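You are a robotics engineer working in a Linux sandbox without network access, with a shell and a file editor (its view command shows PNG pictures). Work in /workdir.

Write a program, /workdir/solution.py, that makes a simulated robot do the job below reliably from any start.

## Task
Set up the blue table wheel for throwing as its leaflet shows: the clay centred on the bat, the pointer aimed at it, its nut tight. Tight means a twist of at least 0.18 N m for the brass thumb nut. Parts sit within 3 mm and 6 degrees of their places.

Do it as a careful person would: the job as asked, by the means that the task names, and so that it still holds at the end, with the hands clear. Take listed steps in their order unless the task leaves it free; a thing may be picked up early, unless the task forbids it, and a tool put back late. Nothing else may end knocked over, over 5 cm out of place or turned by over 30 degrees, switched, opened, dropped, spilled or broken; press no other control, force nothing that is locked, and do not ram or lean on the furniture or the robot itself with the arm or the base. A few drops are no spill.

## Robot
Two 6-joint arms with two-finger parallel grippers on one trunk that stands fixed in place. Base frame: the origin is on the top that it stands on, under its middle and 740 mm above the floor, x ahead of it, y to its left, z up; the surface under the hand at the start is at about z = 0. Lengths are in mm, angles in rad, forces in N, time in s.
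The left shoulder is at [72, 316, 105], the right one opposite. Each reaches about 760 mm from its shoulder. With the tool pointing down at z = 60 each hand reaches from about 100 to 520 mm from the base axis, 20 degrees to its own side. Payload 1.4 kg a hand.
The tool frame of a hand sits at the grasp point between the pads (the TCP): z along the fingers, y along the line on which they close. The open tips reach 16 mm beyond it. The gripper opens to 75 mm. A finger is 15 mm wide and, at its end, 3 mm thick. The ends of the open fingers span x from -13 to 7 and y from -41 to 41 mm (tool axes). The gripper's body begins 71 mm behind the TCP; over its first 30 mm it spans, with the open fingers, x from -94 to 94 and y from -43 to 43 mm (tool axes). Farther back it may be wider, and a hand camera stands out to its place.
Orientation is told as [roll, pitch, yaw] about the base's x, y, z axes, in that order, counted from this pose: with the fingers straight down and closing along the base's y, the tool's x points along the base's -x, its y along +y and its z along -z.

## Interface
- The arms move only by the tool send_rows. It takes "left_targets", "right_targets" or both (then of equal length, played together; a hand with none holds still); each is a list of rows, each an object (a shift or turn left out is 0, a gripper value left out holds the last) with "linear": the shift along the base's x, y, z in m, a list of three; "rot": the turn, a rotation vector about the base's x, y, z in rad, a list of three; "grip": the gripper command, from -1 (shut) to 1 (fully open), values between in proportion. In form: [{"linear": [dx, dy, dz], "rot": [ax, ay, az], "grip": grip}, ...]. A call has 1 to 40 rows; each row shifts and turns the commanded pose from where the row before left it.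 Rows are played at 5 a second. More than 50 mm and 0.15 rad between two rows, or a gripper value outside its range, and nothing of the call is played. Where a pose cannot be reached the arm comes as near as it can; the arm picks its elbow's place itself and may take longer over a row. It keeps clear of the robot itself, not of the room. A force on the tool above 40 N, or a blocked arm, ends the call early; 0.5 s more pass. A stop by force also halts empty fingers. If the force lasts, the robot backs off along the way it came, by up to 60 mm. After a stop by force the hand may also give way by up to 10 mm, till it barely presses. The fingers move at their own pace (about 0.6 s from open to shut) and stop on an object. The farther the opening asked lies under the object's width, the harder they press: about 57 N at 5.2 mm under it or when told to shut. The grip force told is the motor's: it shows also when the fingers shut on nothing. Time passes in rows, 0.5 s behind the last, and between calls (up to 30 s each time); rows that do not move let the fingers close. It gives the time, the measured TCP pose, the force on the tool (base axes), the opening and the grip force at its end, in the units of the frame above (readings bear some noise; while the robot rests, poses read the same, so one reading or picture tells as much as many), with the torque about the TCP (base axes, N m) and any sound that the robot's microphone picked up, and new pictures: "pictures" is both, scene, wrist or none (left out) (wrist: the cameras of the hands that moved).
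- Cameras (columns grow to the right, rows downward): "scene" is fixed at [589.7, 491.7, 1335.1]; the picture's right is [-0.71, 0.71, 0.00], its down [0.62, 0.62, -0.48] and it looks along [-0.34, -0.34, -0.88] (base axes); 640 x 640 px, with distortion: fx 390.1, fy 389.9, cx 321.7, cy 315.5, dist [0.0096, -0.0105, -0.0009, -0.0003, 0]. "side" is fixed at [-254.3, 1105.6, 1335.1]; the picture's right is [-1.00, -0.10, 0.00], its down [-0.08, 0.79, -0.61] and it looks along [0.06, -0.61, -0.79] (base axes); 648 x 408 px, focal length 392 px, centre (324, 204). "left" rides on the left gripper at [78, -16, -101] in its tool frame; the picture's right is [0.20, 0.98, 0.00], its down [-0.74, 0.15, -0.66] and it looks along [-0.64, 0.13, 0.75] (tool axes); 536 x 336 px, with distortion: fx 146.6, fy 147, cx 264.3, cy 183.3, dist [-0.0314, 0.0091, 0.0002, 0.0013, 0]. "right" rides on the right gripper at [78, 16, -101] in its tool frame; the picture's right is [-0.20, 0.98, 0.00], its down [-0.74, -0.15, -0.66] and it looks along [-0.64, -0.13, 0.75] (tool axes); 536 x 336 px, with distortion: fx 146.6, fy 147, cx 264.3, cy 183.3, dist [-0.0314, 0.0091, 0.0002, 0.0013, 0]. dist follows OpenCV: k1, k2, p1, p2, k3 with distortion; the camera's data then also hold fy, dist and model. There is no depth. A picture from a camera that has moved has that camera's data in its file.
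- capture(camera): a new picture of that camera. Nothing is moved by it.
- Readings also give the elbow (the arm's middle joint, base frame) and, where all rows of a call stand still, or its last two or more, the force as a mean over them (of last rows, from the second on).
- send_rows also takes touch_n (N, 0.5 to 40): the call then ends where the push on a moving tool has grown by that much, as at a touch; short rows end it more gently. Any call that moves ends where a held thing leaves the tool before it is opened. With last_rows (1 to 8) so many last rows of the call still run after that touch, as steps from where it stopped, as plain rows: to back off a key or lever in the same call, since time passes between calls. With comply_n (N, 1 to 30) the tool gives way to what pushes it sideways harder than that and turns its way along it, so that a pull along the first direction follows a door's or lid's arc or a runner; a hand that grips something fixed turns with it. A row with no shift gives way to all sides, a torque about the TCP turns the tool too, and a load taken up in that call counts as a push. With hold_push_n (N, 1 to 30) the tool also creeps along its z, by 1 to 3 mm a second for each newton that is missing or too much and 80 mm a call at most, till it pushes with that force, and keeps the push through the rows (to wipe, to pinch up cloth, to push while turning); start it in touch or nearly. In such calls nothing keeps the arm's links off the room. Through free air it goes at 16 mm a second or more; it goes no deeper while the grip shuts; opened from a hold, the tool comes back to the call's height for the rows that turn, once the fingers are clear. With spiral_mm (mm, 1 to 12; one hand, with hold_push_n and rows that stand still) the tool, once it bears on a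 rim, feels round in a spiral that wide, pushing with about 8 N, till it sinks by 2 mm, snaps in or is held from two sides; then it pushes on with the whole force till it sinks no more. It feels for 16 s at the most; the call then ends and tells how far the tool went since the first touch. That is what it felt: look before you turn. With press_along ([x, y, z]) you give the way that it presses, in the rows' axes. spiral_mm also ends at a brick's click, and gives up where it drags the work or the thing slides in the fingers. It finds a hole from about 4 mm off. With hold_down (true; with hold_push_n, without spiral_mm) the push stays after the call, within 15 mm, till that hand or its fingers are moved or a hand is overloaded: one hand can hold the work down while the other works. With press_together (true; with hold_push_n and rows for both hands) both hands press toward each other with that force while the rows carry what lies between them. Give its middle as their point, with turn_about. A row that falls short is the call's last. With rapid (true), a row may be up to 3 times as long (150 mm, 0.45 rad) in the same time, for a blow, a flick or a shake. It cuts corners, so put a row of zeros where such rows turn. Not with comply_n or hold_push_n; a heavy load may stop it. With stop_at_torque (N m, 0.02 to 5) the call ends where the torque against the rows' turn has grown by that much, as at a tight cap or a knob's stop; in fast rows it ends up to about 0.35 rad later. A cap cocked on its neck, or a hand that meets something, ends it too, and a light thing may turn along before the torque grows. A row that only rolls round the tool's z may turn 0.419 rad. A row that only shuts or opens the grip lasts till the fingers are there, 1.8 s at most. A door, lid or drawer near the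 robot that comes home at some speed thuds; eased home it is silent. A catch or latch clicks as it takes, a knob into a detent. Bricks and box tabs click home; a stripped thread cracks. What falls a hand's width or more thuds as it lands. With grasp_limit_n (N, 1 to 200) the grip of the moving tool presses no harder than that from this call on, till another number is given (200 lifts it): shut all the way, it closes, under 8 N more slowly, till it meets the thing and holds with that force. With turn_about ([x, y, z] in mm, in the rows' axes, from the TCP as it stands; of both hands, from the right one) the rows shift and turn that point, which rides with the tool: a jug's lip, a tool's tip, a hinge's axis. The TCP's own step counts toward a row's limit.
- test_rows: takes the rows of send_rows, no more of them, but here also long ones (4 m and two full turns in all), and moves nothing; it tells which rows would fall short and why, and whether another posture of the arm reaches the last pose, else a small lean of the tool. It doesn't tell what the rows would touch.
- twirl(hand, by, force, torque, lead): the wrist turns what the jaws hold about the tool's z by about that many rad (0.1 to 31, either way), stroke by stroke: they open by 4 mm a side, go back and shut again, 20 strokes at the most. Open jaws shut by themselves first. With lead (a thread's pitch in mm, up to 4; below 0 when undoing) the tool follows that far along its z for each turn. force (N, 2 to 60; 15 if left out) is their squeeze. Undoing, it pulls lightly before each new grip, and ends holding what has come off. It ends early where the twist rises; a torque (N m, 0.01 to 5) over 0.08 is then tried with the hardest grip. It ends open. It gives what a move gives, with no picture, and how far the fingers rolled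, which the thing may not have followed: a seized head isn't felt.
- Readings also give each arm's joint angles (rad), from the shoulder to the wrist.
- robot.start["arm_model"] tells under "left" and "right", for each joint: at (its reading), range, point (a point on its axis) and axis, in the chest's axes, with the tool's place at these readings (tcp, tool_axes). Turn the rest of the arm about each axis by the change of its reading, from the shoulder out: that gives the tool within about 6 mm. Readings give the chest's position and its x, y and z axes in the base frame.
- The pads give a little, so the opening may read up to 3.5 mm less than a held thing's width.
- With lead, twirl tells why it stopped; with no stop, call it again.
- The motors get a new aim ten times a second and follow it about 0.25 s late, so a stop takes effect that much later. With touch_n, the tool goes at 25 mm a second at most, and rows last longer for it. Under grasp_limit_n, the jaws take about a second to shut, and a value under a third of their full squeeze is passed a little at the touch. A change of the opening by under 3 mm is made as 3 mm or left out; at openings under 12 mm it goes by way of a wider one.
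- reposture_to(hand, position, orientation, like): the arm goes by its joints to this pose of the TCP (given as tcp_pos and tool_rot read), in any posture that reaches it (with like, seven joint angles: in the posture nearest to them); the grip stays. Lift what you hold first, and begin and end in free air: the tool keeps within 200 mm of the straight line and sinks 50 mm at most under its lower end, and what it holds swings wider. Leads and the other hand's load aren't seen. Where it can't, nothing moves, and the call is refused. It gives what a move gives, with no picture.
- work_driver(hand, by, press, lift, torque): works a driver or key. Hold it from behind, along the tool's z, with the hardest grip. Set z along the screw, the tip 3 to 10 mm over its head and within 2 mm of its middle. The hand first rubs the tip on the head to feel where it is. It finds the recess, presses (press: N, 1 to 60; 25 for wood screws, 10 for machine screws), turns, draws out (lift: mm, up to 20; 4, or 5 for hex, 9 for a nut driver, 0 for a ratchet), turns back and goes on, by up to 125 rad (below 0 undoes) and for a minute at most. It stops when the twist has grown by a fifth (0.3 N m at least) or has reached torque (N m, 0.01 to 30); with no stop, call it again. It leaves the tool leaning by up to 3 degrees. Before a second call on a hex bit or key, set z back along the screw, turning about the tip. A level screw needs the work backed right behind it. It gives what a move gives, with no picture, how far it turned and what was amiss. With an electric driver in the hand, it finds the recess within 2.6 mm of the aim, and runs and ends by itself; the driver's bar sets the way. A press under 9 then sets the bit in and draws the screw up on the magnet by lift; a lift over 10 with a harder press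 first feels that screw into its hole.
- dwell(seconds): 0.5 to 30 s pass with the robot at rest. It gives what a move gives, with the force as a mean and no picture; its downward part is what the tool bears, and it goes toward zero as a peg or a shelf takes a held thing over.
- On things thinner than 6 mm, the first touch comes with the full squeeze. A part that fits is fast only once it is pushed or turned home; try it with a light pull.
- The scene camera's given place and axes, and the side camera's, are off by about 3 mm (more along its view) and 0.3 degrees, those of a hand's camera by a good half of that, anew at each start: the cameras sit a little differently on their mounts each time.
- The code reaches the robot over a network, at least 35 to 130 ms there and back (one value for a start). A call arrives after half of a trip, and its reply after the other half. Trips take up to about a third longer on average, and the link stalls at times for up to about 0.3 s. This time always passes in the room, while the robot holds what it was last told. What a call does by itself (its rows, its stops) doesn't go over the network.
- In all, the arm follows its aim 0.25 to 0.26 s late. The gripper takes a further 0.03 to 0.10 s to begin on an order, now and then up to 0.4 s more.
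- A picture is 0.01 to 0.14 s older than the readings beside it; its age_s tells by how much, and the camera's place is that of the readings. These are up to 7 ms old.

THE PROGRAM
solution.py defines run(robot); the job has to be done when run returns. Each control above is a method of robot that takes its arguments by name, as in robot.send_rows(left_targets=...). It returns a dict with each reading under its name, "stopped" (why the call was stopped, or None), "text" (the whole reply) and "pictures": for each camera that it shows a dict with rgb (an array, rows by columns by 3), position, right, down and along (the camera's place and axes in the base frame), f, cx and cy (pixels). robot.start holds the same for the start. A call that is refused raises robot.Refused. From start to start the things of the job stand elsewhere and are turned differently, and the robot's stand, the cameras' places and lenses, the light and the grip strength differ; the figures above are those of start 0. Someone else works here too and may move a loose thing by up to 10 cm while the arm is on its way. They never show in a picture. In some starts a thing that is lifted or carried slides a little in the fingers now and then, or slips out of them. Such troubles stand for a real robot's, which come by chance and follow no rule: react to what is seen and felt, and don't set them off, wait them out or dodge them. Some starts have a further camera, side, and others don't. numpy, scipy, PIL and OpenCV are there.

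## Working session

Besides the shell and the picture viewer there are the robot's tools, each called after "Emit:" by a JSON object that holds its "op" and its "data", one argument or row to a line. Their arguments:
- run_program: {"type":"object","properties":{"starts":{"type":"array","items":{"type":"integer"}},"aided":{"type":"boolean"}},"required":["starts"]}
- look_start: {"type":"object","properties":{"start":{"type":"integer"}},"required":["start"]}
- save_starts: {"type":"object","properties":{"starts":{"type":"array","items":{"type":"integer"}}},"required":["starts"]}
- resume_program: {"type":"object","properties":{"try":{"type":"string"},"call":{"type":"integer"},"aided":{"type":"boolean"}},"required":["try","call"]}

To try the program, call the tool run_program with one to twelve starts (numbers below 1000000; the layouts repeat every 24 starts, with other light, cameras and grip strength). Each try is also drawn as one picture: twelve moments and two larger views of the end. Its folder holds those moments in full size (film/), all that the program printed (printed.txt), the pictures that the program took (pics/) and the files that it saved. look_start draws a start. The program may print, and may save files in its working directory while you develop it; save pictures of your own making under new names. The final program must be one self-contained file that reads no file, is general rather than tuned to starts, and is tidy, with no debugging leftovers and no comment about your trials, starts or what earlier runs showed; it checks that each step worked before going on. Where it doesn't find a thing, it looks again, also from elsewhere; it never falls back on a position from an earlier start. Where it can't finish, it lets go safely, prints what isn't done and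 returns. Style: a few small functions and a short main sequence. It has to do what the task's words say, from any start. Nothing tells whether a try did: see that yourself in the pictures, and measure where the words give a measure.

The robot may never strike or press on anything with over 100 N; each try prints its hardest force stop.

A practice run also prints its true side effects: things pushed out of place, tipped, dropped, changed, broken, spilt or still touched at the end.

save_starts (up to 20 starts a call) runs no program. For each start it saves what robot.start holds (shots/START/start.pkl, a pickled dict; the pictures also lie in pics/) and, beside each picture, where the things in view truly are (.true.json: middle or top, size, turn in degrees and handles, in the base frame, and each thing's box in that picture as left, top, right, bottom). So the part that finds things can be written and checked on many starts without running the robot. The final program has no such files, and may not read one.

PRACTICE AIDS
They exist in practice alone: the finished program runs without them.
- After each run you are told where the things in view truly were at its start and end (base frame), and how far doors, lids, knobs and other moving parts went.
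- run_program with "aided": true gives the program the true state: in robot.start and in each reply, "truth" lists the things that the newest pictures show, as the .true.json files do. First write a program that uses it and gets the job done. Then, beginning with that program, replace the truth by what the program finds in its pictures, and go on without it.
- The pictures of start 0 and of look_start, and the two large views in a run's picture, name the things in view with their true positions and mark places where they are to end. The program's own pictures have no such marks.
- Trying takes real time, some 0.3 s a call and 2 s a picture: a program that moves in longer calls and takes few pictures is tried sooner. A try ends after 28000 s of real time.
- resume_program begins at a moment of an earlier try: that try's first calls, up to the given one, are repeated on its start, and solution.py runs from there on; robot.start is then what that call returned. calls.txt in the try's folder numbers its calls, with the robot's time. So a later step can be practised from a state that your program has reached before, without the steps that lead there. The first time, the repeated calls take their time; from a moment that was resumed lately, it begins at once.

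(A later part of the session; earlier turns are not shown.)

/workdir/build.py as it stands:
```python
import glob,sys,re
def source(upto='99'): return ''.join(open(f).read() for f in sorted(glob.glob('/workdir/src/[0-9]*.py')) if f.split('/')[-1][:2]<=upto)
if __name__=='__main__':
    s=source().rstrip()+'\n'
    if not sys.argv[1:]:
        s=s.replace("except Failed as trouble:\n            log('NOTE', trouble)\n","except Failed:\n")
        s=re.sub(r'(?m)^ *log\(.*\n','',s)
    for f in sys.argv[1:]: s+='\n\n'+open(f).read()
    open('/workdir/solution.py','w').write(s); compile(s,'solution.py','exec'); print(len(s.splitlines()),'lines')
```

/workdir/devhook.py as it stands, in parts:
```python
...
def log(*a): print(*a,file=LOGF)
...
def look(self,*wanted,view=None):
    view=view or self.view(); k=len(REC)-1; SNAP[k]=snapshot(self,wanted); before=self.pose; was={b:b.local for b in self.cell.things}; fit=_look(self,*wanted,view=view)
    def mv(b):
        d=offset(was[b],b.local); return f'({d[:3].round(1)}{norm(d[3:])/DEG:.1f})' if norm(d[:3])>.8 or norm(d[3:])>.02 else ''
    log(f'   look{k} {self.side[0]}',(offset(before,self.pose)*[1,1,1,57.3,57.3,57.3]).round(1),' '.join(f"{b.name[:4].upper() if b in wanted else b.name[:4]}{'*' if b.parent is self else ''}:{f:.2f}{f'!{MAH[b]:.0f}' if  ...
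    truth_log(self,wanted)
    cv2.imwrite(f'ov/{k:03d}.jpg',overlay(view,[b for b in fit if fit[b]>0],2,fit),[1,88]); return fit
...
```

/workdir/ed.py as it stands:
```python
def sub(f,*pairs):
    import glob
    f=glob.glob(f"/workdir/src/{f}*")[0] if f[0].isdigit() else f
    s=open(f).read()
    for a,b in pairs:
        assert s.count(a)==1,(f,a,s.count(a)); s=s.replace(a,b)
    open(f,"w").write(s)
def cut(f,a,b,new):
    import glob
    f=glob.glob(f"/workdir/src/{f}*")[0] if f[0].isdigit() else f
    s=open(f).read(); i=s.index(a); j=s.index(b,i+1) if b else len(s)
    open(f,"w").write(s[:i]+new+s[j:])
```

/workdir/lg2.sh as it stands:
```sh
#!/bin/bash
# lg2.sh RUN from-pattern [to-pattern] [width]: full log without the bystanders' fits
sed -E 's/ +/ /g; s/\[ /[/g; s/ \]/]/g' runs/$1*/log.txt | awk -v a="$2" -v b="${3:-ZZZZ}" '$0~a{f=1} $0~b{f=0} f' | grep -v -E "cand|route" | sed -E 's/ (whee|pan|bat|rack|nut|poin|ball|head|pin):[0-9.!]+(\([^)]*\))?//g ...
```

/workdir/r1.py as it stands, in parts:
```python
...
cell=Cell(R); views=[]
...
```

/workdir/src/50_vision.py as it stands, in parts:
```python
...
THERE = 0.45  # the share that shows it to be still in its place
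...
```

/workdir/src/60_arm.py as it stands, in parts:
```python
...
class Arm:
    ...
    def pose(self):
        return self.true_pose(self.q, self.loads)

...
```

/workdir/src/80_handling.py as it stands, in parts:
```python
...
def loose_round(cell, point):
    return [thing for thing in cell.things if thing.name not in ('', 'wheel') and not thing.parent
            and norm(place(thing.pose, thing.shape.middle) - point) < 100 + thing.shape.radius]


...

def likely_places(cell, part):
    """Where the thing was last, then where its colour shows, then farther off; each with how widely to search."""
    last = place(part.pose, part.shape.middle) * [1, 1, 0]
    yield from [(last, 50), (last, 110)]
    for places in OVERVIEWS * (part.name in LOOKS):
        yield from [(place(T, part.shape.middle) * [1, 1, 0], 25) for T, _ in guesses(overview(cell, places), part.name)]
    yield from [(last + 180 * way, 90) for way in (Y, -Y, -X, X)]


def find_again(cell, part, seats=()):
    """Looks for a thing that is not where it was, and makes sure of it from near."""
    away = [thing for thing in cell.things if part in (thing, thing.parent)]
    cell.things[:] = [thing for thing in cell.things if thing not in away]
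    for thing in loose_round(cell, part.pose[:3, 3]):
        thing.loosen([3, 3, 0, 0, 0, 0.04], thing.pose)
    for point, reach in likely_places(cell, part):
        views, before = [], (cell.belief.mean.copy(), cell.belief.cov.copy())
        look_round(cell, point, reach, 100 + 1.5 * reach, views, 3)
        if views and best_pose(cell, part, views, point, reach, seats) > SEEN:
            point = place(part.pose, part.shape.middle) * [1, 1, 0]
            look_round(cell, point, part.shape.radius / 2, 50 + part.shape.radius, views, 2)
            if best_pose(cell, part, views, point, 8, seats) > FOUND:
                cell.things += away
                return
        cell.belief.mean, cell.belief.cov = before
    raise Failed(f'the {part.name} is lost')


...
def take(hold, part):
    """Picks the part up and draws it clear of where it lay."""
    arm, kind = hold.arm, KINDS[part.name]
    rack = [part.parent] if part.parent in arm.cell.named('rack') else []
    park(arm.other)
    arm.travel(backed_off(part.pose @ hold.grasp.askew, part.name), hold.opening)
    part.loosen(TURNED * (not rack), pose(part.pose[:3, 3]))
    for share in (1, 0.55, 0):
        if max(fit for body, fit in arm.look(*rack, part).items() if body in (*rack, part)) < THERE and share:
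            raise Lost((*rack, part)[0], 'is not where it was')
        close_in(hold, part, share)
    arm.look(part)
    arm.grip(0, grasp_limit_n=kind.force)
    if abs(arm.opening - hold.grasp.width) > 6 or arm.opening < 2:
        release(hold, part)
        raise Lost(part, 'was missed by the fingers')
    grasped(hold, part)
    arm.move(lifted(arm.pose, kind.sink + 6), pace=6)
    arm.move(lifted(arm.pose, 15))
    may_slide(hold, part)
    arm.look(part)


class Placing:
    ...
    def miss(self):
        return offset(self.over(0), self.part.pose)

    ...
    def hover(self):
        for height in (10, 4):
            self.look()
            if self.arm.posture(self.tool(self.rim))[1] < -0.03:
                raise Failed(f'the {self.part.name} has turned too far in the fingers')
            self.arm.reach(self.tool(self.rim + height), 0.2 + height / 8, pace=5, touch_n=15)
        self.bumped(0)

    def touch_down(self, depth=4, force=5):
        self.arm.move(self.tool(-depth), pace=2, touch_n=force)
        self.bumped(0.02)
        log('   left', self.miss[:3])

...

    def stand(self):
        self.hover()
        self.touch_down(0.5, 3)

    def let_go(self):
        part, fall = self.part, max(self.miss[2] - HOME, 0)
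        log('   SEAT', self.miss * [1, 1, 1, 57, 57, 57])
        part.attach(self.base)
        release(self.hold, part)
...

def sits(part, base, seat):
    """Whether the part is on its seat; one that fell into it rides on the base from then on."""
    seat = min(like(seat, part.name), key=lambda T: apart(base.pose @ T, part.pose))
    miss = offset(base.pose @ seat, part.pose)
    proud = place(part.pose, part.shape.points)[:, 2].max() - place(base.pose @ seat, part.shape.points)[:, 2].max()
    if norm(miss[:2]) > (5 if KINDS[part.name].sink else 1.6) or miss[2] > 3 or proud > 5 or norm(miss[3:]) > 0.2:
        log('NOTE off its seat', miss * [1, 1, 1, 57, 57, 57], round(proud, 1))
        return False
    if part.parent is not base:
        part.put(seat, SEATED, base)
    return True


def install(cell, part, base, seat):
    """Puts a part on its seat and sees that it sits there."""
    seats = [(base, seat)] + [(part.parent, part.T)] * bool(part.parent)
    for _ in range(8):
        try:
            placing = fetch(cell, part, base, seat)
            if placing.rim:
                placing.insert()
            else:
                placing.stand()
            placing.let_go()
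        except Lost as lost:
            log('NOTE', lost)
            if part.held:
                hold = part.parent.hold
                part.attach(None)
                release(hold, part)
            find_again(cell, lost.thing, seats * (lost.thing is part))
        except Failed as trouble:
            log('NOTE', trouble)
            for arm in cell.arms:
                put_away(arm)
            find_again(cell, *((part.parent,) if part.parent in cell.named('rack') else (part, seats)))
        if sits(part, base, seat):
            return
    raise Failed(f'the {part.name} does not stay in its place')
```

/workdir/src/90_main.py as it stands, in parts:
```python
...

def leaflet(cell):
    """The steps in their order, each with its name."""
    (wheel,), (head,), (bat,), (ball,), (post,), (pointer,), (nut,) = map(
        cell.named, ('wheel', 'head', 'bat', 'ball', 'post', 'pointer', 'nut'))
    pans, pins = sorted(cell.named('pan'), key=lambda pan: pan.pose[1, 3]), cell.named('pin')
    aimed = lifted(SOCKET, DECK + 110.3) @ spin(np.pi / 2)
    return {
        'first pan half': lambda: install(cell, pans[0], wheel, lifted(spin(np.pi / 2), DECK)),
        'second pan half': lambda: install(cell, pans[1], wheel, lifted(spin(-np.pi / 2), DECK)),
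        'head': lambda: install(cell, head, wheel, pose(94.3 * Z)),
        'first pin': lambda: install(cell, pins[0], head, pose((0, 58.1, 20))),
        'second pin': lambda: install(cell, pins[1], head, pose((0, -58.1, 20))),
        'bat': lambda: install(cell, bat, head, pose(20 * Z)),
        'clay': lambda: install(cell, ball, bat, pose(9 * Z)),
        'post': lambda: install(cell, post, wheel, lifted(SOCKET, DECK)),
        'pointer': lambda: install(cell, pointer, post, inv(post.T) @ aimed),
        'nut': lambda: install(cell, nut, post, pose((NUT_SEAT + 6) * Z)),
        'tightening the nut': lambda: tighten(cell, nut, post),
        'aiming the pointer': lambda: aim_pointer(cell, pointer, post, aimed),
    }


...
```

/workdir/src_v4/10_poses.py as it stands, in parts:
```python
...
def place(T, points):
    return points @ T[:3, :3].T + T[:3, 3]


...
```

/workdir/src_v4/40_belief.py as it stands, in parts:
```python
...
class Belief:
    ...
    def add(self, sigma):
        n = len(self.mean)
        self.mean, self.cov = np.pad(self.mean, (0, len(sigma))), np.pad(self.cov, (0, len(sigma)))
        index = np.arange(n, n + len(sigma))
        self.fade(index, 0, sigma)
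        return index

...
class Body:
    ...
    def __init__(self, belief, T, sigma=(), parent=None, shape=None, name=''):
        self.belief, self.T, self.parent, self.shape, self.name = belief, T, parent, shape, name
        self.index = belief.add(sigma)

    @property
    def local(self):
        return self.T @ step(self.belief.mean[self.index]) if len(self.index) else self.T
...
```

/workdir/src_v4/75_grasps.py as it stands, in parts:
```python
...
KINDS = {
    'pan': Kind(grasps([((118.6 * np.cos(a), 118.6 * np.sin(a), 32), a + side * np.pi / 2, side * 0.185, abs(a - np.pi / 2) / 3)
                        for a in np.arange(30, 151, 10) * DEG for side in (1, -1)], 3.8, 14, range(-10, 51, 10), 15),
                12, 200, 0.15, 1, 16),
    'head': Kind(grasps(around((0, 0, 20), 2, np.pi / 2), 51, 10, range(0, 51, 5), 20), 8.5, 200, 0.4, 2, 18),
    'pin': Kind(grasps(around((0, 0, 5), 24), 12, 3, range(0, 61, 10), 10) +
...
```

```bash
cd /workdir && cat > e4.py <<'E'
from ed import *
sub('40',("""        self.index = belief.add(sigma)

    @property
    def local""","""        self.index, self.faint = belief.add(sigma), False

    @property
    def local"""))
sub('80',("""    def stand(self):
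        self.hover()
        self.touch_down(0.5, 3)
""","""    def stand(self):
        for _ in range(3):
            self.hover()
            self.touch_down(0.5, 3)
            if not self.base or norm(self.miss[:2]) < 0.9:
                break
            self.lead = self.lead - self.miss[:3] * [0.7, 0.7, 0]
"""),
("def sits(part, base, seat):","def sits(part, base, seat, within):"),
("(5 if KINDS[part.name].sink else 1.6)","within"),
("""    for _ in range(8):
        try:""","""    for attempt in range(8):
        try:"""),
("        if sits(part, base, seat):","        if sits(part, base, seat, 5 if KINDS[part.name].sink else 1.3 + attempt / 7):"),
("        log('NOTE off its seat',","        log('NOTE off its seat' if norm(miss[:3]) < 30 else '   away',"),
("""        if max(fit for body, fit in arm.look(*rack, part).items() if body in (*rack, part)) < THERE and share:
""","""        fits = arm.look(*rack, part)
        if share and max(fits[body] + 0.2 * body.faint for body in (*rack, part)) < THERE:
"""),
("def likely_places(cell, part):","def likely_places(cell, part, last):"),
("""    last = place(part.pose, part.shape.middle) * [1, 1, 0]
    yield from""","    yield from"),
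("""    for thing in loose_round(cell, part.pose[:3, 3]):
""","""    last = place(part.pose, part.shape.middle) * [1, 1, 0]
    for thing in loose_round(cell, last):
"""),
("in likely_places(cell, part):","in likely_places(cell, part, last):"),
("""                cell.things += away
""","""                cell.things += away
                part.faint = norm(point - last) < 8
"""))
sub('90',("install(cell, ball, bat, pose(9 * Z))","install(cell, ball, bat, clay_seat(bat, wheel))"),
("def leaflet(cell):",'''def clay_seat(bat, wheel):
    """The bat has some play on its pins: halfway between its middle and the wheel's axis."""
    return pose(place(inv(bat.pose) @ wheel.pose, bat.pose[2, 3] * Z) * [0.5, 0.5, 0] + 9 * Z)


def leaflet(cell):'''))
E
python e4.py; python build.py devhook.py; ./lg2.sh 035_start96 "STEP pointer" "STEP nut" | grep -v route | tail -42 | cut -c1-200
```

```text
1909 lines
 ERR pointer [0.1 1. 1.5 2.2 0.]
410 t857.5 l n1 {'grasp_limit_n': 200} at [412.3 422.7 21.6] want [0. 0. 0.] lag [-0.1 0.1 0.] F [0.1 -0.3 1.4] M [0.05, 0.1, -0.04] w 21.4 57.4 
411 t859.3 l n6 at [411.5 422.8 51.3] want [0.2 -0.3 32.2] lag [-0.4 0.4 -2.1] F [-0.6 -0.3 -1.5] M [-0.04, 0.01, -0.03] w 21.4 57.2 
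412 t860.1 l n1 at [411.7 422.8 66.] want [0.1 -0.1 15.] lag [0.3 0. -0.2] F [-1.2 0.8 -1.7] M [0.03, -0.02, -0.02] w 21.4 57.7 
 look413 l [-0.3 -0.1 -0.9 0. 0.1 -0.] POIN*:0.65([-0.5 -0.3 -0.1]1.6)
 ERR pointer [0.5 1.1 0.4 1.6 0.]
414 t866.8 l n24 at [478.2 130.5 238.8] want [71. -288. 172.4] lag [-1.2 -0.3 -0.1] F [3.1 -0.7 1.6] M [0.01, -0.01, 0.01] w 21.4 57.3 
415 t875.2 r n37 at [415. 8.8 255.5] want [85.2 443. 22.2] lag [0.3 -0.5 -2.4] F [1. -0.2 0.3] M [0.01, 0.03, -0.01] w 75.0 0.1 
 watch right 2.13 [414.8 9.3 257.7 -49.3 85.3 45.1]
 look416 r [0.7 -2.6 0.1 -0. -0. -0.2] WHEE:0.00 post:0.75
 ERR
 look417 l [-0.3 1. -0.3 0.1 0.1 -0.1] POIN*:0.66 POST:0.66 rest:0.57
 ERR pointer [-0.3 0.2 0.8 1. 2.] post [0.6 -0.2 0.5 0.1 0.]
 look418 r [-0. -0.1 -0.1 0. 0. 0.] POST:0.73 POIN:0.78
 ERR post [0.5 -0.2 0.6 0.1 0.] pointer [-0.2 0.1 0.8 1. 2.]
419 t879.6 l n1 {'touch_n': 15} at [479.1 130.9 232.8] want [0.4 -0.8 -4.9] lag [0.5 -0.2 -0.2] F [1. 0.2 0.3] M [0.01, 0.0, -0.08] w 21.4 57.1 
 look420 l [-0.3 0.2 0. 0. 0.1 -0.] POIN*:0.65 POST:0.57 rest:0.58
 ERR pointer [-0.2 0.8 1.4 0.3 1.] post [0.5 -0.2 0.6 0.1 0.]
 look421 r [-0.1 -0. 0. -0. 0. -0.] POST:0.78 POIN:0.76
 ERR post [0.4 -0.1 0.6 0. 0.] pointer [0.1 0.6 1.1 0.2 1.]
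422 t883.2 l n2 {'touch_n': 15} at [478.9 131. 227.4] want [-0.4 0.3 -5.6] lag [0.5 -0.3 0.4] F [2.3 -0.7 1.] M [-0.01, 0.01, -0.03] w 21.4 56.8 
423 t884.0 l n1 {'touch_n': 15} at [478.3 132.3 227.] want [-0.4 0.2 -0.3] lag [-0.2 1.1 -0.2] F [2.9 -1.3 1.6] M [-0.01, 0.0, 0.07] w 21.4 57.3 
424 t884.9 l n1 {'touch_n': 15} at [478.3 132.2 226.4] want [-0. -0.6 0.] lag [0. 0.5 -0.5] F [2.4 -0.4 1.4] M [0.02, -0.01, 0.05] w 21.4 56.7 
425 t885.8 l n1 {'touch_n': 15} at [478.4 130.9 227.2] want [-0. -0.5 0.3] lag [0.1 -0.8 0.4] F [-0.1 -0.2 -1.] M [0.01, -0.01, 0.02] w 21.4 57.4 
 look426 l [-0.2 0. -0.1 0. 0.1 0.] POIN*:0.70 POST:0.58 rest:0.60
 ERR pointer [0.5 0.5 1.5 0.1 1.] post [-0.2 0.2 0.6 0.6 0.]
 look427 r [-0.1 -0. 0.1 -0. 0. -0.] POST:0.76 POIN:0.84
 ERR post [0.3 -0.2 0.6 0.2 0.] pointer [0.7 0.4 1.2 0.1 1.]
428 t892.6 l n17 {'touch_n': np.int64(5)} at [479.7 130.9 197.2] want [-0.2 0.2 -33.5] lag [1.5 -0.3 3.7] F [2.3 -0.2 2.8] M [0.04, 0.03, 0.0] w 21.4 57.2 @ 17 (left hand): TOUCH
 look429 l [-0.6 -0.3 0.5 0. 0. 0.1] POIN*:0.66 POST:0.79!5([-0.1 -0.1 0.]2.0) rest:0.61
 ERR pointer [0.5 -0.1 1.2 1.1 1.] post [-1.6 0.2 0.6 1. 1.]
 look430 r [-0.3 0.2 0.1 0. -0. 0.1] POST:0.82([0. -0. -0.1]1.6) POIN:0.90
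 ERR post [-0.2 -1.1 0.6 0.8 1.] pointer [0.7 -0.2 1. 1.2 1.]
 left [0.68 0.35 0.59]
 SEAT [0.68 0.35 0.59 -1.14 -1.38 -1.51]
431 t896.1 l n1 at [479. 130.6 198.4] want [0. 0. 0.] lag [-0.1 0.1 0.8] F [-0.9 0.3 -1.] M [-0.01, -0.04, -0.05] w 38.4 0.1 
432 t897.6 l n4 at [479.3 130.7 229.6] want [-0.2 0.2 31.7] lag [0.1 0.2 -0.7] F [-1.8 0.9 -2.1] M [0.01, -0.01, -0.03] w 38.4 0.1 
 look433 l [-0.6 0. 0.3 0. 0. -0.1] POIN:0.74([2.8 0.4 -0.1]4.5) POST:0.80([0.1 -0.1 0.]2.3) rest:0.60
 ERR pointer [0.7 -0.1 1.2 6.2 7.] post [-0.5 -2.1 0.6 1.7 2.]
 look434 r [0.1 -0.2 -0. 0. 0. -0.] POST:0.80 POIN:0.89!5([-0.1 -0.4 0.7]1.3)
 ERR post [-0.5 -2. 0.5 1.9 2.] pointer [0.8 -0.2 0.7 7.2 7.]
 FREE [1.91 1.91 0.63 -2.07 -4.83 -0.66]
```

Emit:
{"op": "run_program", "data": {
  "starts": [90,111,98,99,100,102,103,104,105,106],
  "aided": true
}}

```text
start 90: the program ran to its end; ended at 1725 s after 828 calls; force stops 1, the hardest at 40 N; side effects: none; picture: runs/037_start90/film.png
truly, at the start (base frame, mm): splash pan half middle [321.0, 343.0, 20.0], turned -2.0 degrees; splash pan half middle [357.0, 495.0, 20.0], turned -3.0 degrees; aluminium head middle [313.0, -101.0, 10.0], turned -98.0 degrees; small red bat middle [498.0, -102.0, 33.0], turned -90.0 degrees; stiff clay ball middle [152.0, -203.0, 22.0], turned -108.0 degrees; bat pin middle [363.0, -268.0, 29.0], turned -96.0 degrees; bat pin middle [407.0, -272.0, 29.0], turned -96.0 degrees; gauge post middle [457.0, -277.0, 72.0], turned -96.0 degrees; gauge pointer middle [552.0, 283.0, 8.0], turned -103.0 degrees; brass thumb nut middle [650.0, -221.0, 7.0], turned -111.0 degrees; pin rack middle [412.0, -273.0, 15.0], turned -96.0 degrees; blue bar die middle [416.0, -370.0,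 5.0], turned -90.0 degrees; red strap die middle [338.0, -370.0, 5.0], turned -90.0 degrees; white piston middle [495.0, -370.0, 19.0], turned -90.0 degrees; table wheel middle [380.0, 130.0, 56.0], turned -90.0 degrees; banded barrel middle [360.0, -460.0, 37.0], turned -90.0 degrees
truly, at the end (base frame, mm): splash pan half middle [318.0, 129.0, 86.0], turned 90.0 degrees; splash pan half middle [441.0, 129.0, 86.0], turned -90.0 degrees; aluminium head middle [380.0, 130.0, 104.0], turned -90.0 degrees; small red bat middle [379.0, 131.0, 119.0], turned -90.0 degrees; stiff clay ball middle [378.0, 131.0, 145.0], turned -90.0 degrees; bat pin middle [379.0, 73.0, 113.0], turned -60.0 degrees; gauge post middle [482.0, 29.0, 134.0], turned -47.0 degrees; gauge pointer middle [450.0, 61.0, 183.0], turned -45.0 degrees; brass thumb nut middle [481.0, 29.0, 198.0], turned -92.0 degrees; banded barrel middle [360.0, -460.0, 37.0], turned -90.0 degrees; red strap die middle [338.0, -370.0, 5.0], turned -90.0 degrees; die ring middle [265.0, -460.0, 7.0], turned -90.0 degrees; yellow coil die middle [260.0, -370.0, 5.0], turned -90.0 degrees; blue bar die middle [416.0, -370.0, 5.0], turned -90.0 degrees; clay slug middle [475.0, -455.0, 24.0], turned -90.0 degrees; pin rack middle [412.0, -273.0, 15.0], turned -96.0 degrees

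start 111: the program ran to its end; ended at 1098 s after 632 calls; force stops 0; side effects: none; picture: runs/037_start111/film.png
truly, at the start (base frame, mm): splash pan half middle [311.0, 638.0, 20.0], turned 2.0 degrees; splash pan half middle [338.0, 794.0, 20.0], turned -3.0 degrees; aluminium head middle [298.0, 190.0, 10.0], turned -92.0 degrees; small red bat middle [482.0, 199.0, 33.0], turned -99.0 degrees; stiff clay ball middle [269.0, 36.0, 22.0], turned -124.0 degrees; bat pin middle [361.0, 66.0, 29.0], turned -95.0 degrees; bat pin middle [406.0, 62.0, 29.0], turned -95.0 degrees; gauge post middle [456.0, 58.0, 72.0], turned -95.0 degrees; gauge pointer middle [546.0, 676.0, 8.0], turned -94.0 degrees; brass thumb nut middle [425.0, -6.0, 7.0], turned -86.0 degrees; table wheel middle [380.0, 430.0, 56.0], turned -90.0 degrees; banded barrel middle [360.0, -160.0, 37.0], turned -90.0 degrees; bat rest middle [482.0, 199.0, 14.0], turned -99.0 degrees; clay slug middle [475.0, -155.0, 24.0], turned -90.0 degrees; green yoke middle [430.0, -475.0, 6.0], turned 0.0 degrees; die ring middle [265.0, -160.0, 7.0], turned -90.0 degrees
truly, at the end (base frame, mm): splash pan half middle [319.0, 429.0, 86.0], turned 90.0 degrees; splash pan half middle [442.0, 429.0, 86.0], turned -90.0 degrees; aluminium head middle [380.0, 430.0, 104.0], turned 92.0 degrees; small red bat middle [381.0, 430.0, 119.0], turned -88.0 degrees; stiff clay ball middle [381.0, 430.0, 145.0], turned -118.0 degrees; bat pin middle [382.0, 372.0, 113.0], turned -72.0 degrees; gauge post middle [482.0, 329.0, 134.0], turned -44.0 degrees; gauge pointer middle [451.0, 360.0, 183.0], turned -45.0 degrees; brass thumb nut middle [482.0, 329.0, 198.0], turned -118.0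 degrees; table wheel middle [380.0, 430.0, 56.0], turned -90.0 degrees; green yoke middle [430.0, -475.0, 6.0], turned 0.0 degrees; screw block middle [430.0, -555.0, 18.0], turned -90.0 degrees; catch board middle [300.0, -585.0, 15.0], turned -90.0 degrees; banded barrel middle [360.0, -160.0, 37.0], turned -90.0 degrees; die ring middle [265.0, -160.0, 7.0], turned -90.0 degrees; bat rest middle [482.0, 199.0, 14.0], turned -99.0 degrees

start 98: the program ran to its end; ended at 1039 s after 563 calls; force stops 0; side effects: none; picture: runs/037_start98/film.png
truly, at the start (base frame, mm): splash pan half middle [326.0, 354.0, 20.0], turned -1.0 degrees; splash pan half middle [376.0, 508.0, 20.0], turned 0.0 degrees; aluminium head middle [251.0, -102.0, 10.0], turned -82.0 degrees; small red bat middle [496.0, -98.0, 33.0], turned -89.0 degrees; stiff clay ball middle [274.0, -276.0, 22.0], turned -61.0 degrees; bat pin middle [363.0, -255.0, 29.0], turned -83.0 degrees; bat pin middle [408.0, -249.0, 29.0], turned -83.0 degrees; gauge post middle [458.0, -243.0, 72.0], turned -83.0 degrees; gauge pointer middle [493.0, 351.0, 8.0], turned -90.0 degrees; brass thumb nut middle [552.0, -217.0, 7.0], turned -70.0 degrees; pin rack middle [413.0, -249.0, 15.0], turned -83.0 degrees; blue bar die middle [416.0, -370.0, 5.0], turned -90.0 degrees; red strap die middle [338.0, -370.0, 5.0], turned -90.0 degrees; white piston middle [495.0, -370.0, 19.0], turned -90.0 degrees; banded barrel middle [360.0, -460.0, 37.0], turned -90.0 degrees; table wheel middle [380.0, 130.0, 56.0], turned -90.0 degrees
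truly, at the end (base frame, mm): splash pan half middle [319.0, 129.0, 86.0], turned 90.0 degrees; splash pan half middle [440.0, 131.0, 86.0], turned -90.0 degrees; aluminium head middle [380.0, 130.0, 104.0], turned -90.0 degrees; small red bat middle [379.0, 131.0, 119.0], turned -90.0 degrees; stiff clay ball middle [379.0, 131.0, 145.0], turned -63.0 degrees; bat pin middle [380.0, 73.0, 113.0], turned -78.0 degrees; gauge post middle [482.0, 28.0, 134.0], turned -41.0 degrees; gauge pointer middle [451.0, 59.0, 183.0], turned -45.0 degrees; brass thumb nut middle [482.0, 28.0, 198.0], turned -37.0 degrees; banded barrel middle [360.0, -460.0, 37.0], turned -90.0 degrees; red strap die middle [338.0, -370.0, 5.0], turned -90.0 degrees; die ring middle [265.0, -460.0, 7.0], turned -90.0 degrees; yellow coil die middle [260.0, -370.0, 5.0], turned -90.0 degrees; blue bar die middle [416.0, -370.0, 5.0], turned -90.0 degrees; clay slug middle [475.0, -455.0, 24.0], turned -90.0 degrees; white piston middle [495.0, -370.0, 19.0], turned -90.0 degrees

start 99: the program ran to its end; ended at 1143 s after 616 calls; force stops 0; side effects: none; picture: runs/037_start99/film.png
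truly, at the start (base frame, mm): splash pan half middle [333.0, 362.0, 20.0], turned 0.0 degrees; splash pan half middle [380.0, 499.0, 20.0], turned 0.0 degrees; aluminium head middle [285.0, -93.0, 10.0], turned -84.0 degrees; small red bat middle [498.0, -102.0, 33.0], turned -90.0 degrees; stiff clay ball middle [193.0, -249.0, 22.0], turned -77.0 degrees; bat pin middle [351.0, -238.0, 29.0], turned -82.0 degrees; bat pin middle [396.0, -232.0, 29.0], turned -82.0 degrees; gauge post middle [445.0, -225.0, 72.0], turned -82.0 degrees; gauge pointer middle [545.0, 324.0, 8.0], turned -90.0 degrees; brass thumb nut middle [587.0, -234.0, 7.0], turned -84.0 degrees; pin rack middle [401.0, -231.0, 15.0], turned -82.0 degrees; blue bar die middle [416.0, -370.0, 5.0], turned -90.0 degrees; red strap die middle [338.0, -370.0, 5.0], turned -90.0 degrees; white piston middle [495.0, -370.0, 19.0], turned -90.0 degrees; table wheel middle [380.0, 130.0, 56.0], turned -90.0 degrees; banded barrel middle [360.0, -460.0, 37.0], turned -90.0 degrees
truly, at the end (base frame, mm): splash pan half middle [319.0, 129.0, 86.0], turned 90.0 degrees; splash pan half middle [441.0, 131.0, 86.0], turned -90.0 degrees; aluminium head middle [380.0, 130.0, 104.0], turned -90.0 degrees; small red bat middle [378.0, 130.0, 119.0], turned -90.0 degrees; stiff clay ball middle [378.0, 129.0, 145.0], turned -48.0 degrees; bat pin middle [379.0, 72.0, 113.0], turned -63.0 degrees; gauge post middle [482.0, 29.0, 134.0], turned -46.0 degrees; gauge pointer middle [450.0, 61.0, 183.0], turned -46.0 degrees; brass thumb nut middle [481.0, 30.0, 198.0], turned -102.0 degrees; banded barrel middle [360.0, -460.0, 37.0], turned -90.0 degrees; red strap die middle [338.0, -370.0, 5.0], turned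 -90.0 degrees; die ring middle [265.0, -460.0, 7.0], turned -90.0 degrees; yellow coil die middle [260.0, -370.0, 5.0], turned -90.0 degrees; blue bar die middle [416.0, -370.0, 5.0], turned -90.0 degrees; clay slug middle [475.0, -455.0, 24.0], turned -90.0 degrees; white piston middle [495.0, -370.0, 19.0], turned -90.0 degrees

start 100: the program ran to its end; ended at 1257 s after 651 calls; force stops 0; side effects: none; picture: runs/037_start100/film.png
truly, at the start (base frame, mm): splash pan half middle [327.0, 449.0, 20.0], turned 1.0 degrees; splash pan half middle [378.0, 606.0, 20.0], turned 0.0 degrees; aluminium head middle [236.0, -6.0, 10.0], turned -87.0 degrees; small red bat middle [489.0, -3.0, 33.0], turned -90.0 degrees; stiff clay ball middle [165.0, -147.0, 22.0], turned -82.0 degrees; bat pin middle [339.0, -138.0, 29.0], turned -100.0 degrees; bat pin middle [384.0, -146.0, 29.0], turned -100.0 degrees; gauge post middle [433.0, -154.0, 72.0], turned -100.0 degrees; gauge pointer middle [544.0, 421.0, 8.0], turned -76.0 degrees; brass thumb nut middle [645.0, -67.0, 7.0], turned -91.0 degrees; table wheel middle [380.0, 230.0, 56.0], turned -90.0 degrees; banded barrel middle [360.0, -360.0, 37.0], turned -90.0 degrees; blue bar die middle [416.0, -270.0, 5.0], turned -90.0 degrees; red strap die middle [338.0, -270.0, 5.0], turned -90.0 degrees; clay slug middle [475.0, -355.0, 24.0], turned -90.0 degrees; white piston middle [495.0, -270.0, 19.0], turned -90.0 degrees
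truly, at the end (base frame, mm): splash pan half middle [319.0, 229.0, 86.0], turned 90.0 degrees; splash pan half middle [441.0, 229.0, 86.0], turned -90.0 degrees; aluminium head middle [380.0, 230.0, 104.0], turned -89.0 degrees; small red bat middle [379.0, 231.0, 119.0], turned -89.0 degrees; stiff clay ball middle [380.0, 229.0, 145.0], turned 14.0 degrees; bat pin middle [381.0, 172.0, 113.0], turned -92.0 degrees; gauge post middle [482.0, 129.0, 134.0], turned -46.0 degrees; gauge pointer middle [450.0, 161.0, 183.0], turned -45.0 degrees; brass thumb nut middle [481.0, 129.0, 198.0], turned -103.0 degrees; banded barrel middle [360.0, -360.0, 37.0], turned -90.0 degrees; die ring middle [265.0, -360.0, 7.0], turned -90.0 degrees; clay slug middle [475.0, -355.0, 24.0], turned -90.0 degrees; red strap die middle [338.0, -270.0, 5.0], turned -90.0 degrees; table wheel middle [380.0, 230.0, 56.0], turned -90.0 degrees; yellow coil die middle [260.0, -270.0, 5.0], turned -90.0 degrees; blue bar die middle [416.0, -270.0, 5.0], turned -90.0 degrees

start 102: the program ran to its end; ended at 1044 s after 582 calls; force stops 0; side effects: none; picture: runs/037_start102/film.png
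truly, at the start (base frame, mm): splash pan half middle [363.0, 348.0, 20.0], turned 1.0 degrees; splash pan half middle [365.0, 500.0, 20.0], turned 3.0 degrees; aluminium head middle [280.0, -113.0, 10.0], turned -91.0 degrees; small red bat middle [490.0, -113.0, 33.0], turned -85.0 degrees; stiff clay ball middle [235.0, -239.0, 22.0], turned -78.0 degrees; bat pin middle [352.0, -249.0, 29.0], turned -107.0 degrees; bat pin middle [395.0, -261.0, 29.0], turned -107.0 degrees; gauge post middle [443.0, -276.0, 72.0], turned -107.0 degrees; gauge pointer middle [557.0, 417.0, 8.0], turned -122.0 degrees; brass thumb nut middle [629.0, -205.0, 7.0], turned -101.0 degrees; pin rack middle [400.0, -263.0, 15.0], turned -107.0 degrees; blue bar die middle [416.0, -370.0, 5.0], turned -90.0 degrees; red strap die middle [338.0, -370.0, 5.0], turned -90.0 degrees; white piston middle [495.0, -370.0, 19.0], turned -90.0 degrees; table wheel middle [380.0, 130.0, 56.0], turned -90.0 degrees; banded barrel middle [360.0, -460.0, 37.0], turned -90.0 degrees
truly, at the end (base frame, mm): splash pan half middle [319.0, 129.0, 86.0], turned 90.0 degrees; splash pan half middle [442.0, 130.0, 86.0], turned -90.0 degrees; aluminium head middle [380.0, 130.0, 104.0], turned -91.0 degrees; small red bat middle [380.0, 130.0, 119.0], turned -91.0 degrees; stiff clay ball middle [379.0, 130.0, 145.0], turned -61.0 degrees; bat pin middle [379.0, 72.0, 113.0], turned -62.0 degrees; gauge post middle [482.0, 29.0, 134.0], turned -46.0 degrees; gauge pointer middle [450.0, 61.0, 183.0], turned -46.0 degrees; brass thumb nut middle [481.0, 29.0, 198.0], turned -86.0 degrees; banded barrel middle [360.0, -460.0, 37.0], turned -90.0 degrees; red strap die middle [338.0, -370.0, 5.0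], turned -90.0 degrees; die ring middle [265.0, -460.0, 7.0], turned -90.0 degrees; yellow coil die middle [260.0, -370.0, 5.0], turned -90.0 degrees; blue bar die middle [416.0, -370.0, 5.0], turned -90.0 degrees; clay slug middle [475.0, -455.0, 24.0], turned -90.0 degrees; pin rack middle [400.0, -262.0, 15.0], turned -107.0 degrees

start 103: the program ran to its end; ended at 1189 s after 701 calls; force stops 0; side effects: none; picture: runs/037_start103/film.png
truly, at the start (base frame, mm): splash pan half middle [389.0, 347.0, 20.0], turned -4.0 degrees; splash pan half middle [341.0, 501.0, 20.0], turned 2.0 degrees; aluminium head middle [246.0, -104.0, 10.0], turned -97.0 degrees; small red bat middle [492.0, -110.0, 33.0], turned -94.0 degrees; stiff clay ball middle [253.0, -280.0, 22.0], turned -117.0 degrees; bat pin middle [357.0, -248.0, 29.0], turned -118.0 degrees; bat pin middle [397.0, -269.0, 29.0], turned -118.0 degrees; gauge post middle [441.0, -293.0, 72.0], turned -118.0 degrees; gauge pointer middle [547.0, 415.0, 8.0], turned -94.0 degrees; brass thumb nut middle [557.0, -244.0, 7.0], turned -121.0 degrees; pin rack middle [402.0, -272.0, 15.0], turned -118.0 degrees; blue bar die middle [416.0, -370.0, 5.0], turned -90.0 degrees; red strap die middle [338.0, -370.0, 5.0], turned -90.0 degrees; white piston middle [495.0, -370.0, 19.0], turned -90.0 degrees; banded barrel middle [360.0, -460.0, 37.0], turned -90.0 degrees; table wheel middle [380.0, 130.0, 56.0], turned -90.0 degrees
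truly, at the end (base frame, mm): splash pan half middle [319.0, 129.0, 86.0], turned 90.0 degrees; splash pan half middle [441.0, 130.0, 86.0], turned -90.0 degrees; aluminium head middle [380.0, 130.0, 104.0], turned -91.0 degrees; small red bat middle [379.0, 129.0, 119.0], turned -90.0 degrees; stiff clay ball middle [380.0, 130.0, 145.0], turned -139.0 degrees; bat pin middle [379.0, 72.0, 113.0], turned -76.0 degrees; gauge post middle [482.0, 29.0, 134.0], turned -46.0 degrees; gauge pointer middle [451.0, 60.0, 183.0], turned -45.0 degrees; brass thumb nut middle [482.0, 29.0, 198.0], turned -88.0 degrees; banded barrel middle [360.0, -460.0, 37.0], turned -90.0 degrees; red strap die middle [338.0, -370.0, 5.0], turned -90.0 degrees; die ring middle [265.0, -460.0, 7.0], turned -90.0 degrees; yellow coil die middle [260.0, -370.0, 5.0], turned -90.0 degrees; blue bar die middle [416.0, -370.0, 5.0], turned -90.0 degrees; clay slug middle [475.0, -455.0, 24.0], turned -90.0 degrees; pin rack middle [402.0, -272.0, 15.0], turned -118.0 degrees

start 104: the program ran to its end; ended at 1470 s after 722 calls; force stops 0; side effects: none; picture: runs/037_start104/film.png
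truly, at the start (base frame, mm): splash pan half middle [392.0, 347.0, 20.0], turned 1.0 degrees; splash pan half middle [380.0, 499.0, 20.0], turned 0.0 degrees; aluminium head middle [293.0, -98.0, 10.0], turned -80.0 degrees; small red bat middle [495.0, -104.0, 33.0], turned -90.0 degrees; stiff clay ball middle [205.0, -241.0, 22.0], turned -107.0 degrees; bat pin middle [370.0, -266.0, 29.0], turned -98.0 degrees; bat pin middle [414.0, -272.0, 29.0], turned -98.0 degrees; gauge post middle [464.0, -279.0, 72.0], turned -98.0 degrees; gauge pointer middle [555.0, 346.0, 8.0], turned -95.0 degrees; brass thumb nut middle [537.0, -260.0, 7.0], turned -62.0 degrees; pin rack middle [419.0, -272.0, 15.0], turned -98.0 degrees; blue bar die middle [416.0, -370.0, 5.0], turned -90.0 degrees; red strap die middle [338.0, -370.0, 5.0], turned -90.0 degrees; white piston middle [495.0, -370.0, 19.0], turned -90.0 degrees; banded barrel middle [360.0, -460.0, 37.0], turned -90.0 degrees; table wheel middle [380.0, 130.0, 56.0], turned -90.0 degrees
truly, at the end (base frame, mm): splash pan half middle [319.0, 129.0, 86.0], turned 90.0 degrees; splash pan half middle [441.0, 130.0, 86.0], turned -90.0 degrees; aluminium head middle [380.0, 130.0, 104.0], turned -91.0 degrees; small red bat middle [379.0, 130.0, 119.0], turned -91.0 degrees; stiff clay ball middle [380.0, 130.0, 145.0], turned -157.0 degrees; bat pin middle [379.0, 72.0, 113.0], turned -61.0 degrees; gauge post middle [481.0, 29.0, 134.0], turned -45.0 degrees; gauge pointer middle [450.0, 61.0, 183.0], turned -46.0 degrees; brass thumb nut middle [481.0, 30.0, 198.0], turned -33.0 degrees; banded barrel middle [360.0, -460.0, 37.0], turned -90.0 degrees; red strap die middle [338.0, -370.0, 5.0], turned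 -90.0 degrees; die ring middle [265.0, -460.0, 7.0], turned -90.0 degrees; yellow coil die middle [260.0, -370.0, 5.0], turned -90.0 degrees; blue bar die middle [416.0, -370.0, 5.0], turned -90.0 degrees; clay slug middle [475.0, -455.0, 24.0], turned -90.0 degrees; pin rack middle [418.0, -272.0, 15.0], turned -98.0 degrees

start 105: the program ran to its end; ended at 1077 s after 601 calls; force stops 0; side effects: none; picture: runs/037_start105/film.png
truly, at the start (base frame, mm): splash pan half middle [334.0, 455.0, 20.0], turned 0.0 degrees; splash pan half middle [380.0, 599.0, 20.0], turned 0.0 degrees; aluminium head middle [290.0, -19.0, 10.0], turned -89.0 degrees; small red bat middle [488.0, 1.0, 33.0], turned -95.0 degrees; stiff clay ball middle [186.0, -160.0, 22.0], turned -78.0 degrees; bat pin middle [351.0, -148.0, 29.0], turned -97.0 degrees; bat pin middle [396.0, -154.0, 29.0], turned -97.0 degrees; gauge post middle [445.0, -160.0, 72.0], turned -97.0 degrees; gauge pointer middle [522.0, 447.0, 8.0], turned -85.0 degrees; brass thumb nut middle [630.0, -73.0, 7.0], turned -93.0 degrees; banded barrel middle [360.0, -360.0, 37.0], turned -90.0 degrees; blue bar die middle [416.0, -270.0, 5.0], turned -90.0 degrees; red strap die middle [338.0, -270.0, 5.0], turned -90.0 degrees; clay slug middle [475.0, -355.0, 24.0], turned -90.0 degrees; white piston middle [495.0, -270.0, 19.0], turned -90.0 degrees; pin rack middle [400.0, -154.0, 15.0], turned -97.0 degrees
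truly, at the end (base frame, mm): splash pan half middle [319.0, 229.0, 86.0], turned 90.0 degrees; splash pan half middle [441.0, 231.0, 86.0], turned -90.0 degrees; aluminium head middle [380.0, 230.0, 104.0], turned -88.0 degrees; small red bat middle [381.0, 231.0, 119.0], turned -88.0 degrees; stiff clay ball middle [380.0, 230.0, 145.0], turned 8.0 degrees; bat pin middle [383.0, 173.0, 113.0], turned -89.0 degrees; gauge post middle [482.0, 128.0, 134.0], turned -41.0 degrees; gauge pointer middle [450.0, 159.0, 183.0], turned -45.0 degrees; brass thumb nut middle [482.0, 128.0, 198.0], turned -157.0 degrees; banded barrel middle [360.0, -360.0, 37.0], turned -90.0 degrees; die ring middle [265.0, -360.0, 7.0], turned -90.0 degrees; clay slug middle [475.0, -355.0, 24.0], turned -90.0 degrees; red strap die middle [338.0, -270.0, 5.0], turned -90.0 degrees; table wheel middle [380.0, 230.0, 56.0], turned -90.0 degrees; yellow coil die middle [260.0, -270.0, 5.0], turned -90.0 degrees; blue bar die middle [416.0, -270.0, 5.0], turned -90.0 degrees

start 106: the program ran to its end; ended at 1053 s after 562 calls; force stops 0; side effects: none; picture: runs/037_start106/film.png
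truly, at the start (base frame, mm): splash pan half middle [311.0, 441.0, 20.0], turned 4.0 degrees; splash pan half middle [343.0, 593.0, 20.0], turned 3.0 degrees; aluminium head middle [261.0, 6.0, 10.0], turned -90.0 degrees; small red bat middle [486.0, 9.0, 33.0], turned -90.0 degrees; stiff clay ball middle [232.0, -165.0, 22.0], turned -87.0 degrees; bat pin middle [356.0, -148.0, 29.0], turned -103.0 degrees; bat pin middle [400.0, -158.0, 29.0], turned -103.0 degrees; gauge post middle [448.0, -169.0, 72.0], turned -103.0 degrees; gauge pointer middle [487.0, 434.0, 8.0], turned -68.0 degrees; brass thumb nut middle [526.0, -176.0, 7.0], turned -117.0 degrees; banded barrel middle [360.0, -360.0, 37.0], turned -90.0 degrees; blue bar die middle [416.0, -270.0, 5.0], turned -90.0 degrees; red strap die middle [338.0, -270.0, 5.0], turned -90.0 degrees; clay slug middle [475.0, -355.0, 24.0], turned -90.0 degrees; white piston middle [495.0, -270.0, 19.0], turned -90.0 degrees; pin rack middle [405.0, -159.0, 15.0], turned -103.0 degrees
truly, at the end (base frame, mm): splash pan half middle [319.0, 229.0, 86.0], turned 90.0 degrees; splash pan half middle [442.0, 230.0, 86.0], turned -90.0 degrees; aluminium head middle [380.0, 230.0, 104.0], turned -88.0 degrees; small red bat middle [380.0, 230.0, 119.0], turned -87.0 degrees; stiff clay ball middle [379.0, 230.0, 145.0], turned -16.0 degrees; bat pin middle [383.0, 172.0, 113.0], turned -90.0 degrees; gauge post middle [481.0, 129.0, 134.0], turned -46.0 degrees; gauge pointer middle [448.0, 161.0, 182.0], turned -44.0 degrees; brass thumb nut middle [480.0, 130.0, 198.0], turned -79.0 degrees; banded barrel middle [360.0, -360.0, 37.0], turned -90.0 degrees; die ring middle [265.0, -360.0, 7.0], turned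 -90.0 degrees; clay slug middle [475.0, -355.0, 24.0], turned -90.0 degrees; red strap die middle [338.0, -270.0, 5.0], turned -90.0 degrees; table wheel middle [380.0, 230.0, 56.0], turned -90.0 degrees; yellow coil die middle [260.0, -270.0, 5.0], turned -90.0 degrees; blue bar die middle [416.0, -270.0, 5.0], turned -90.0 degrees
```

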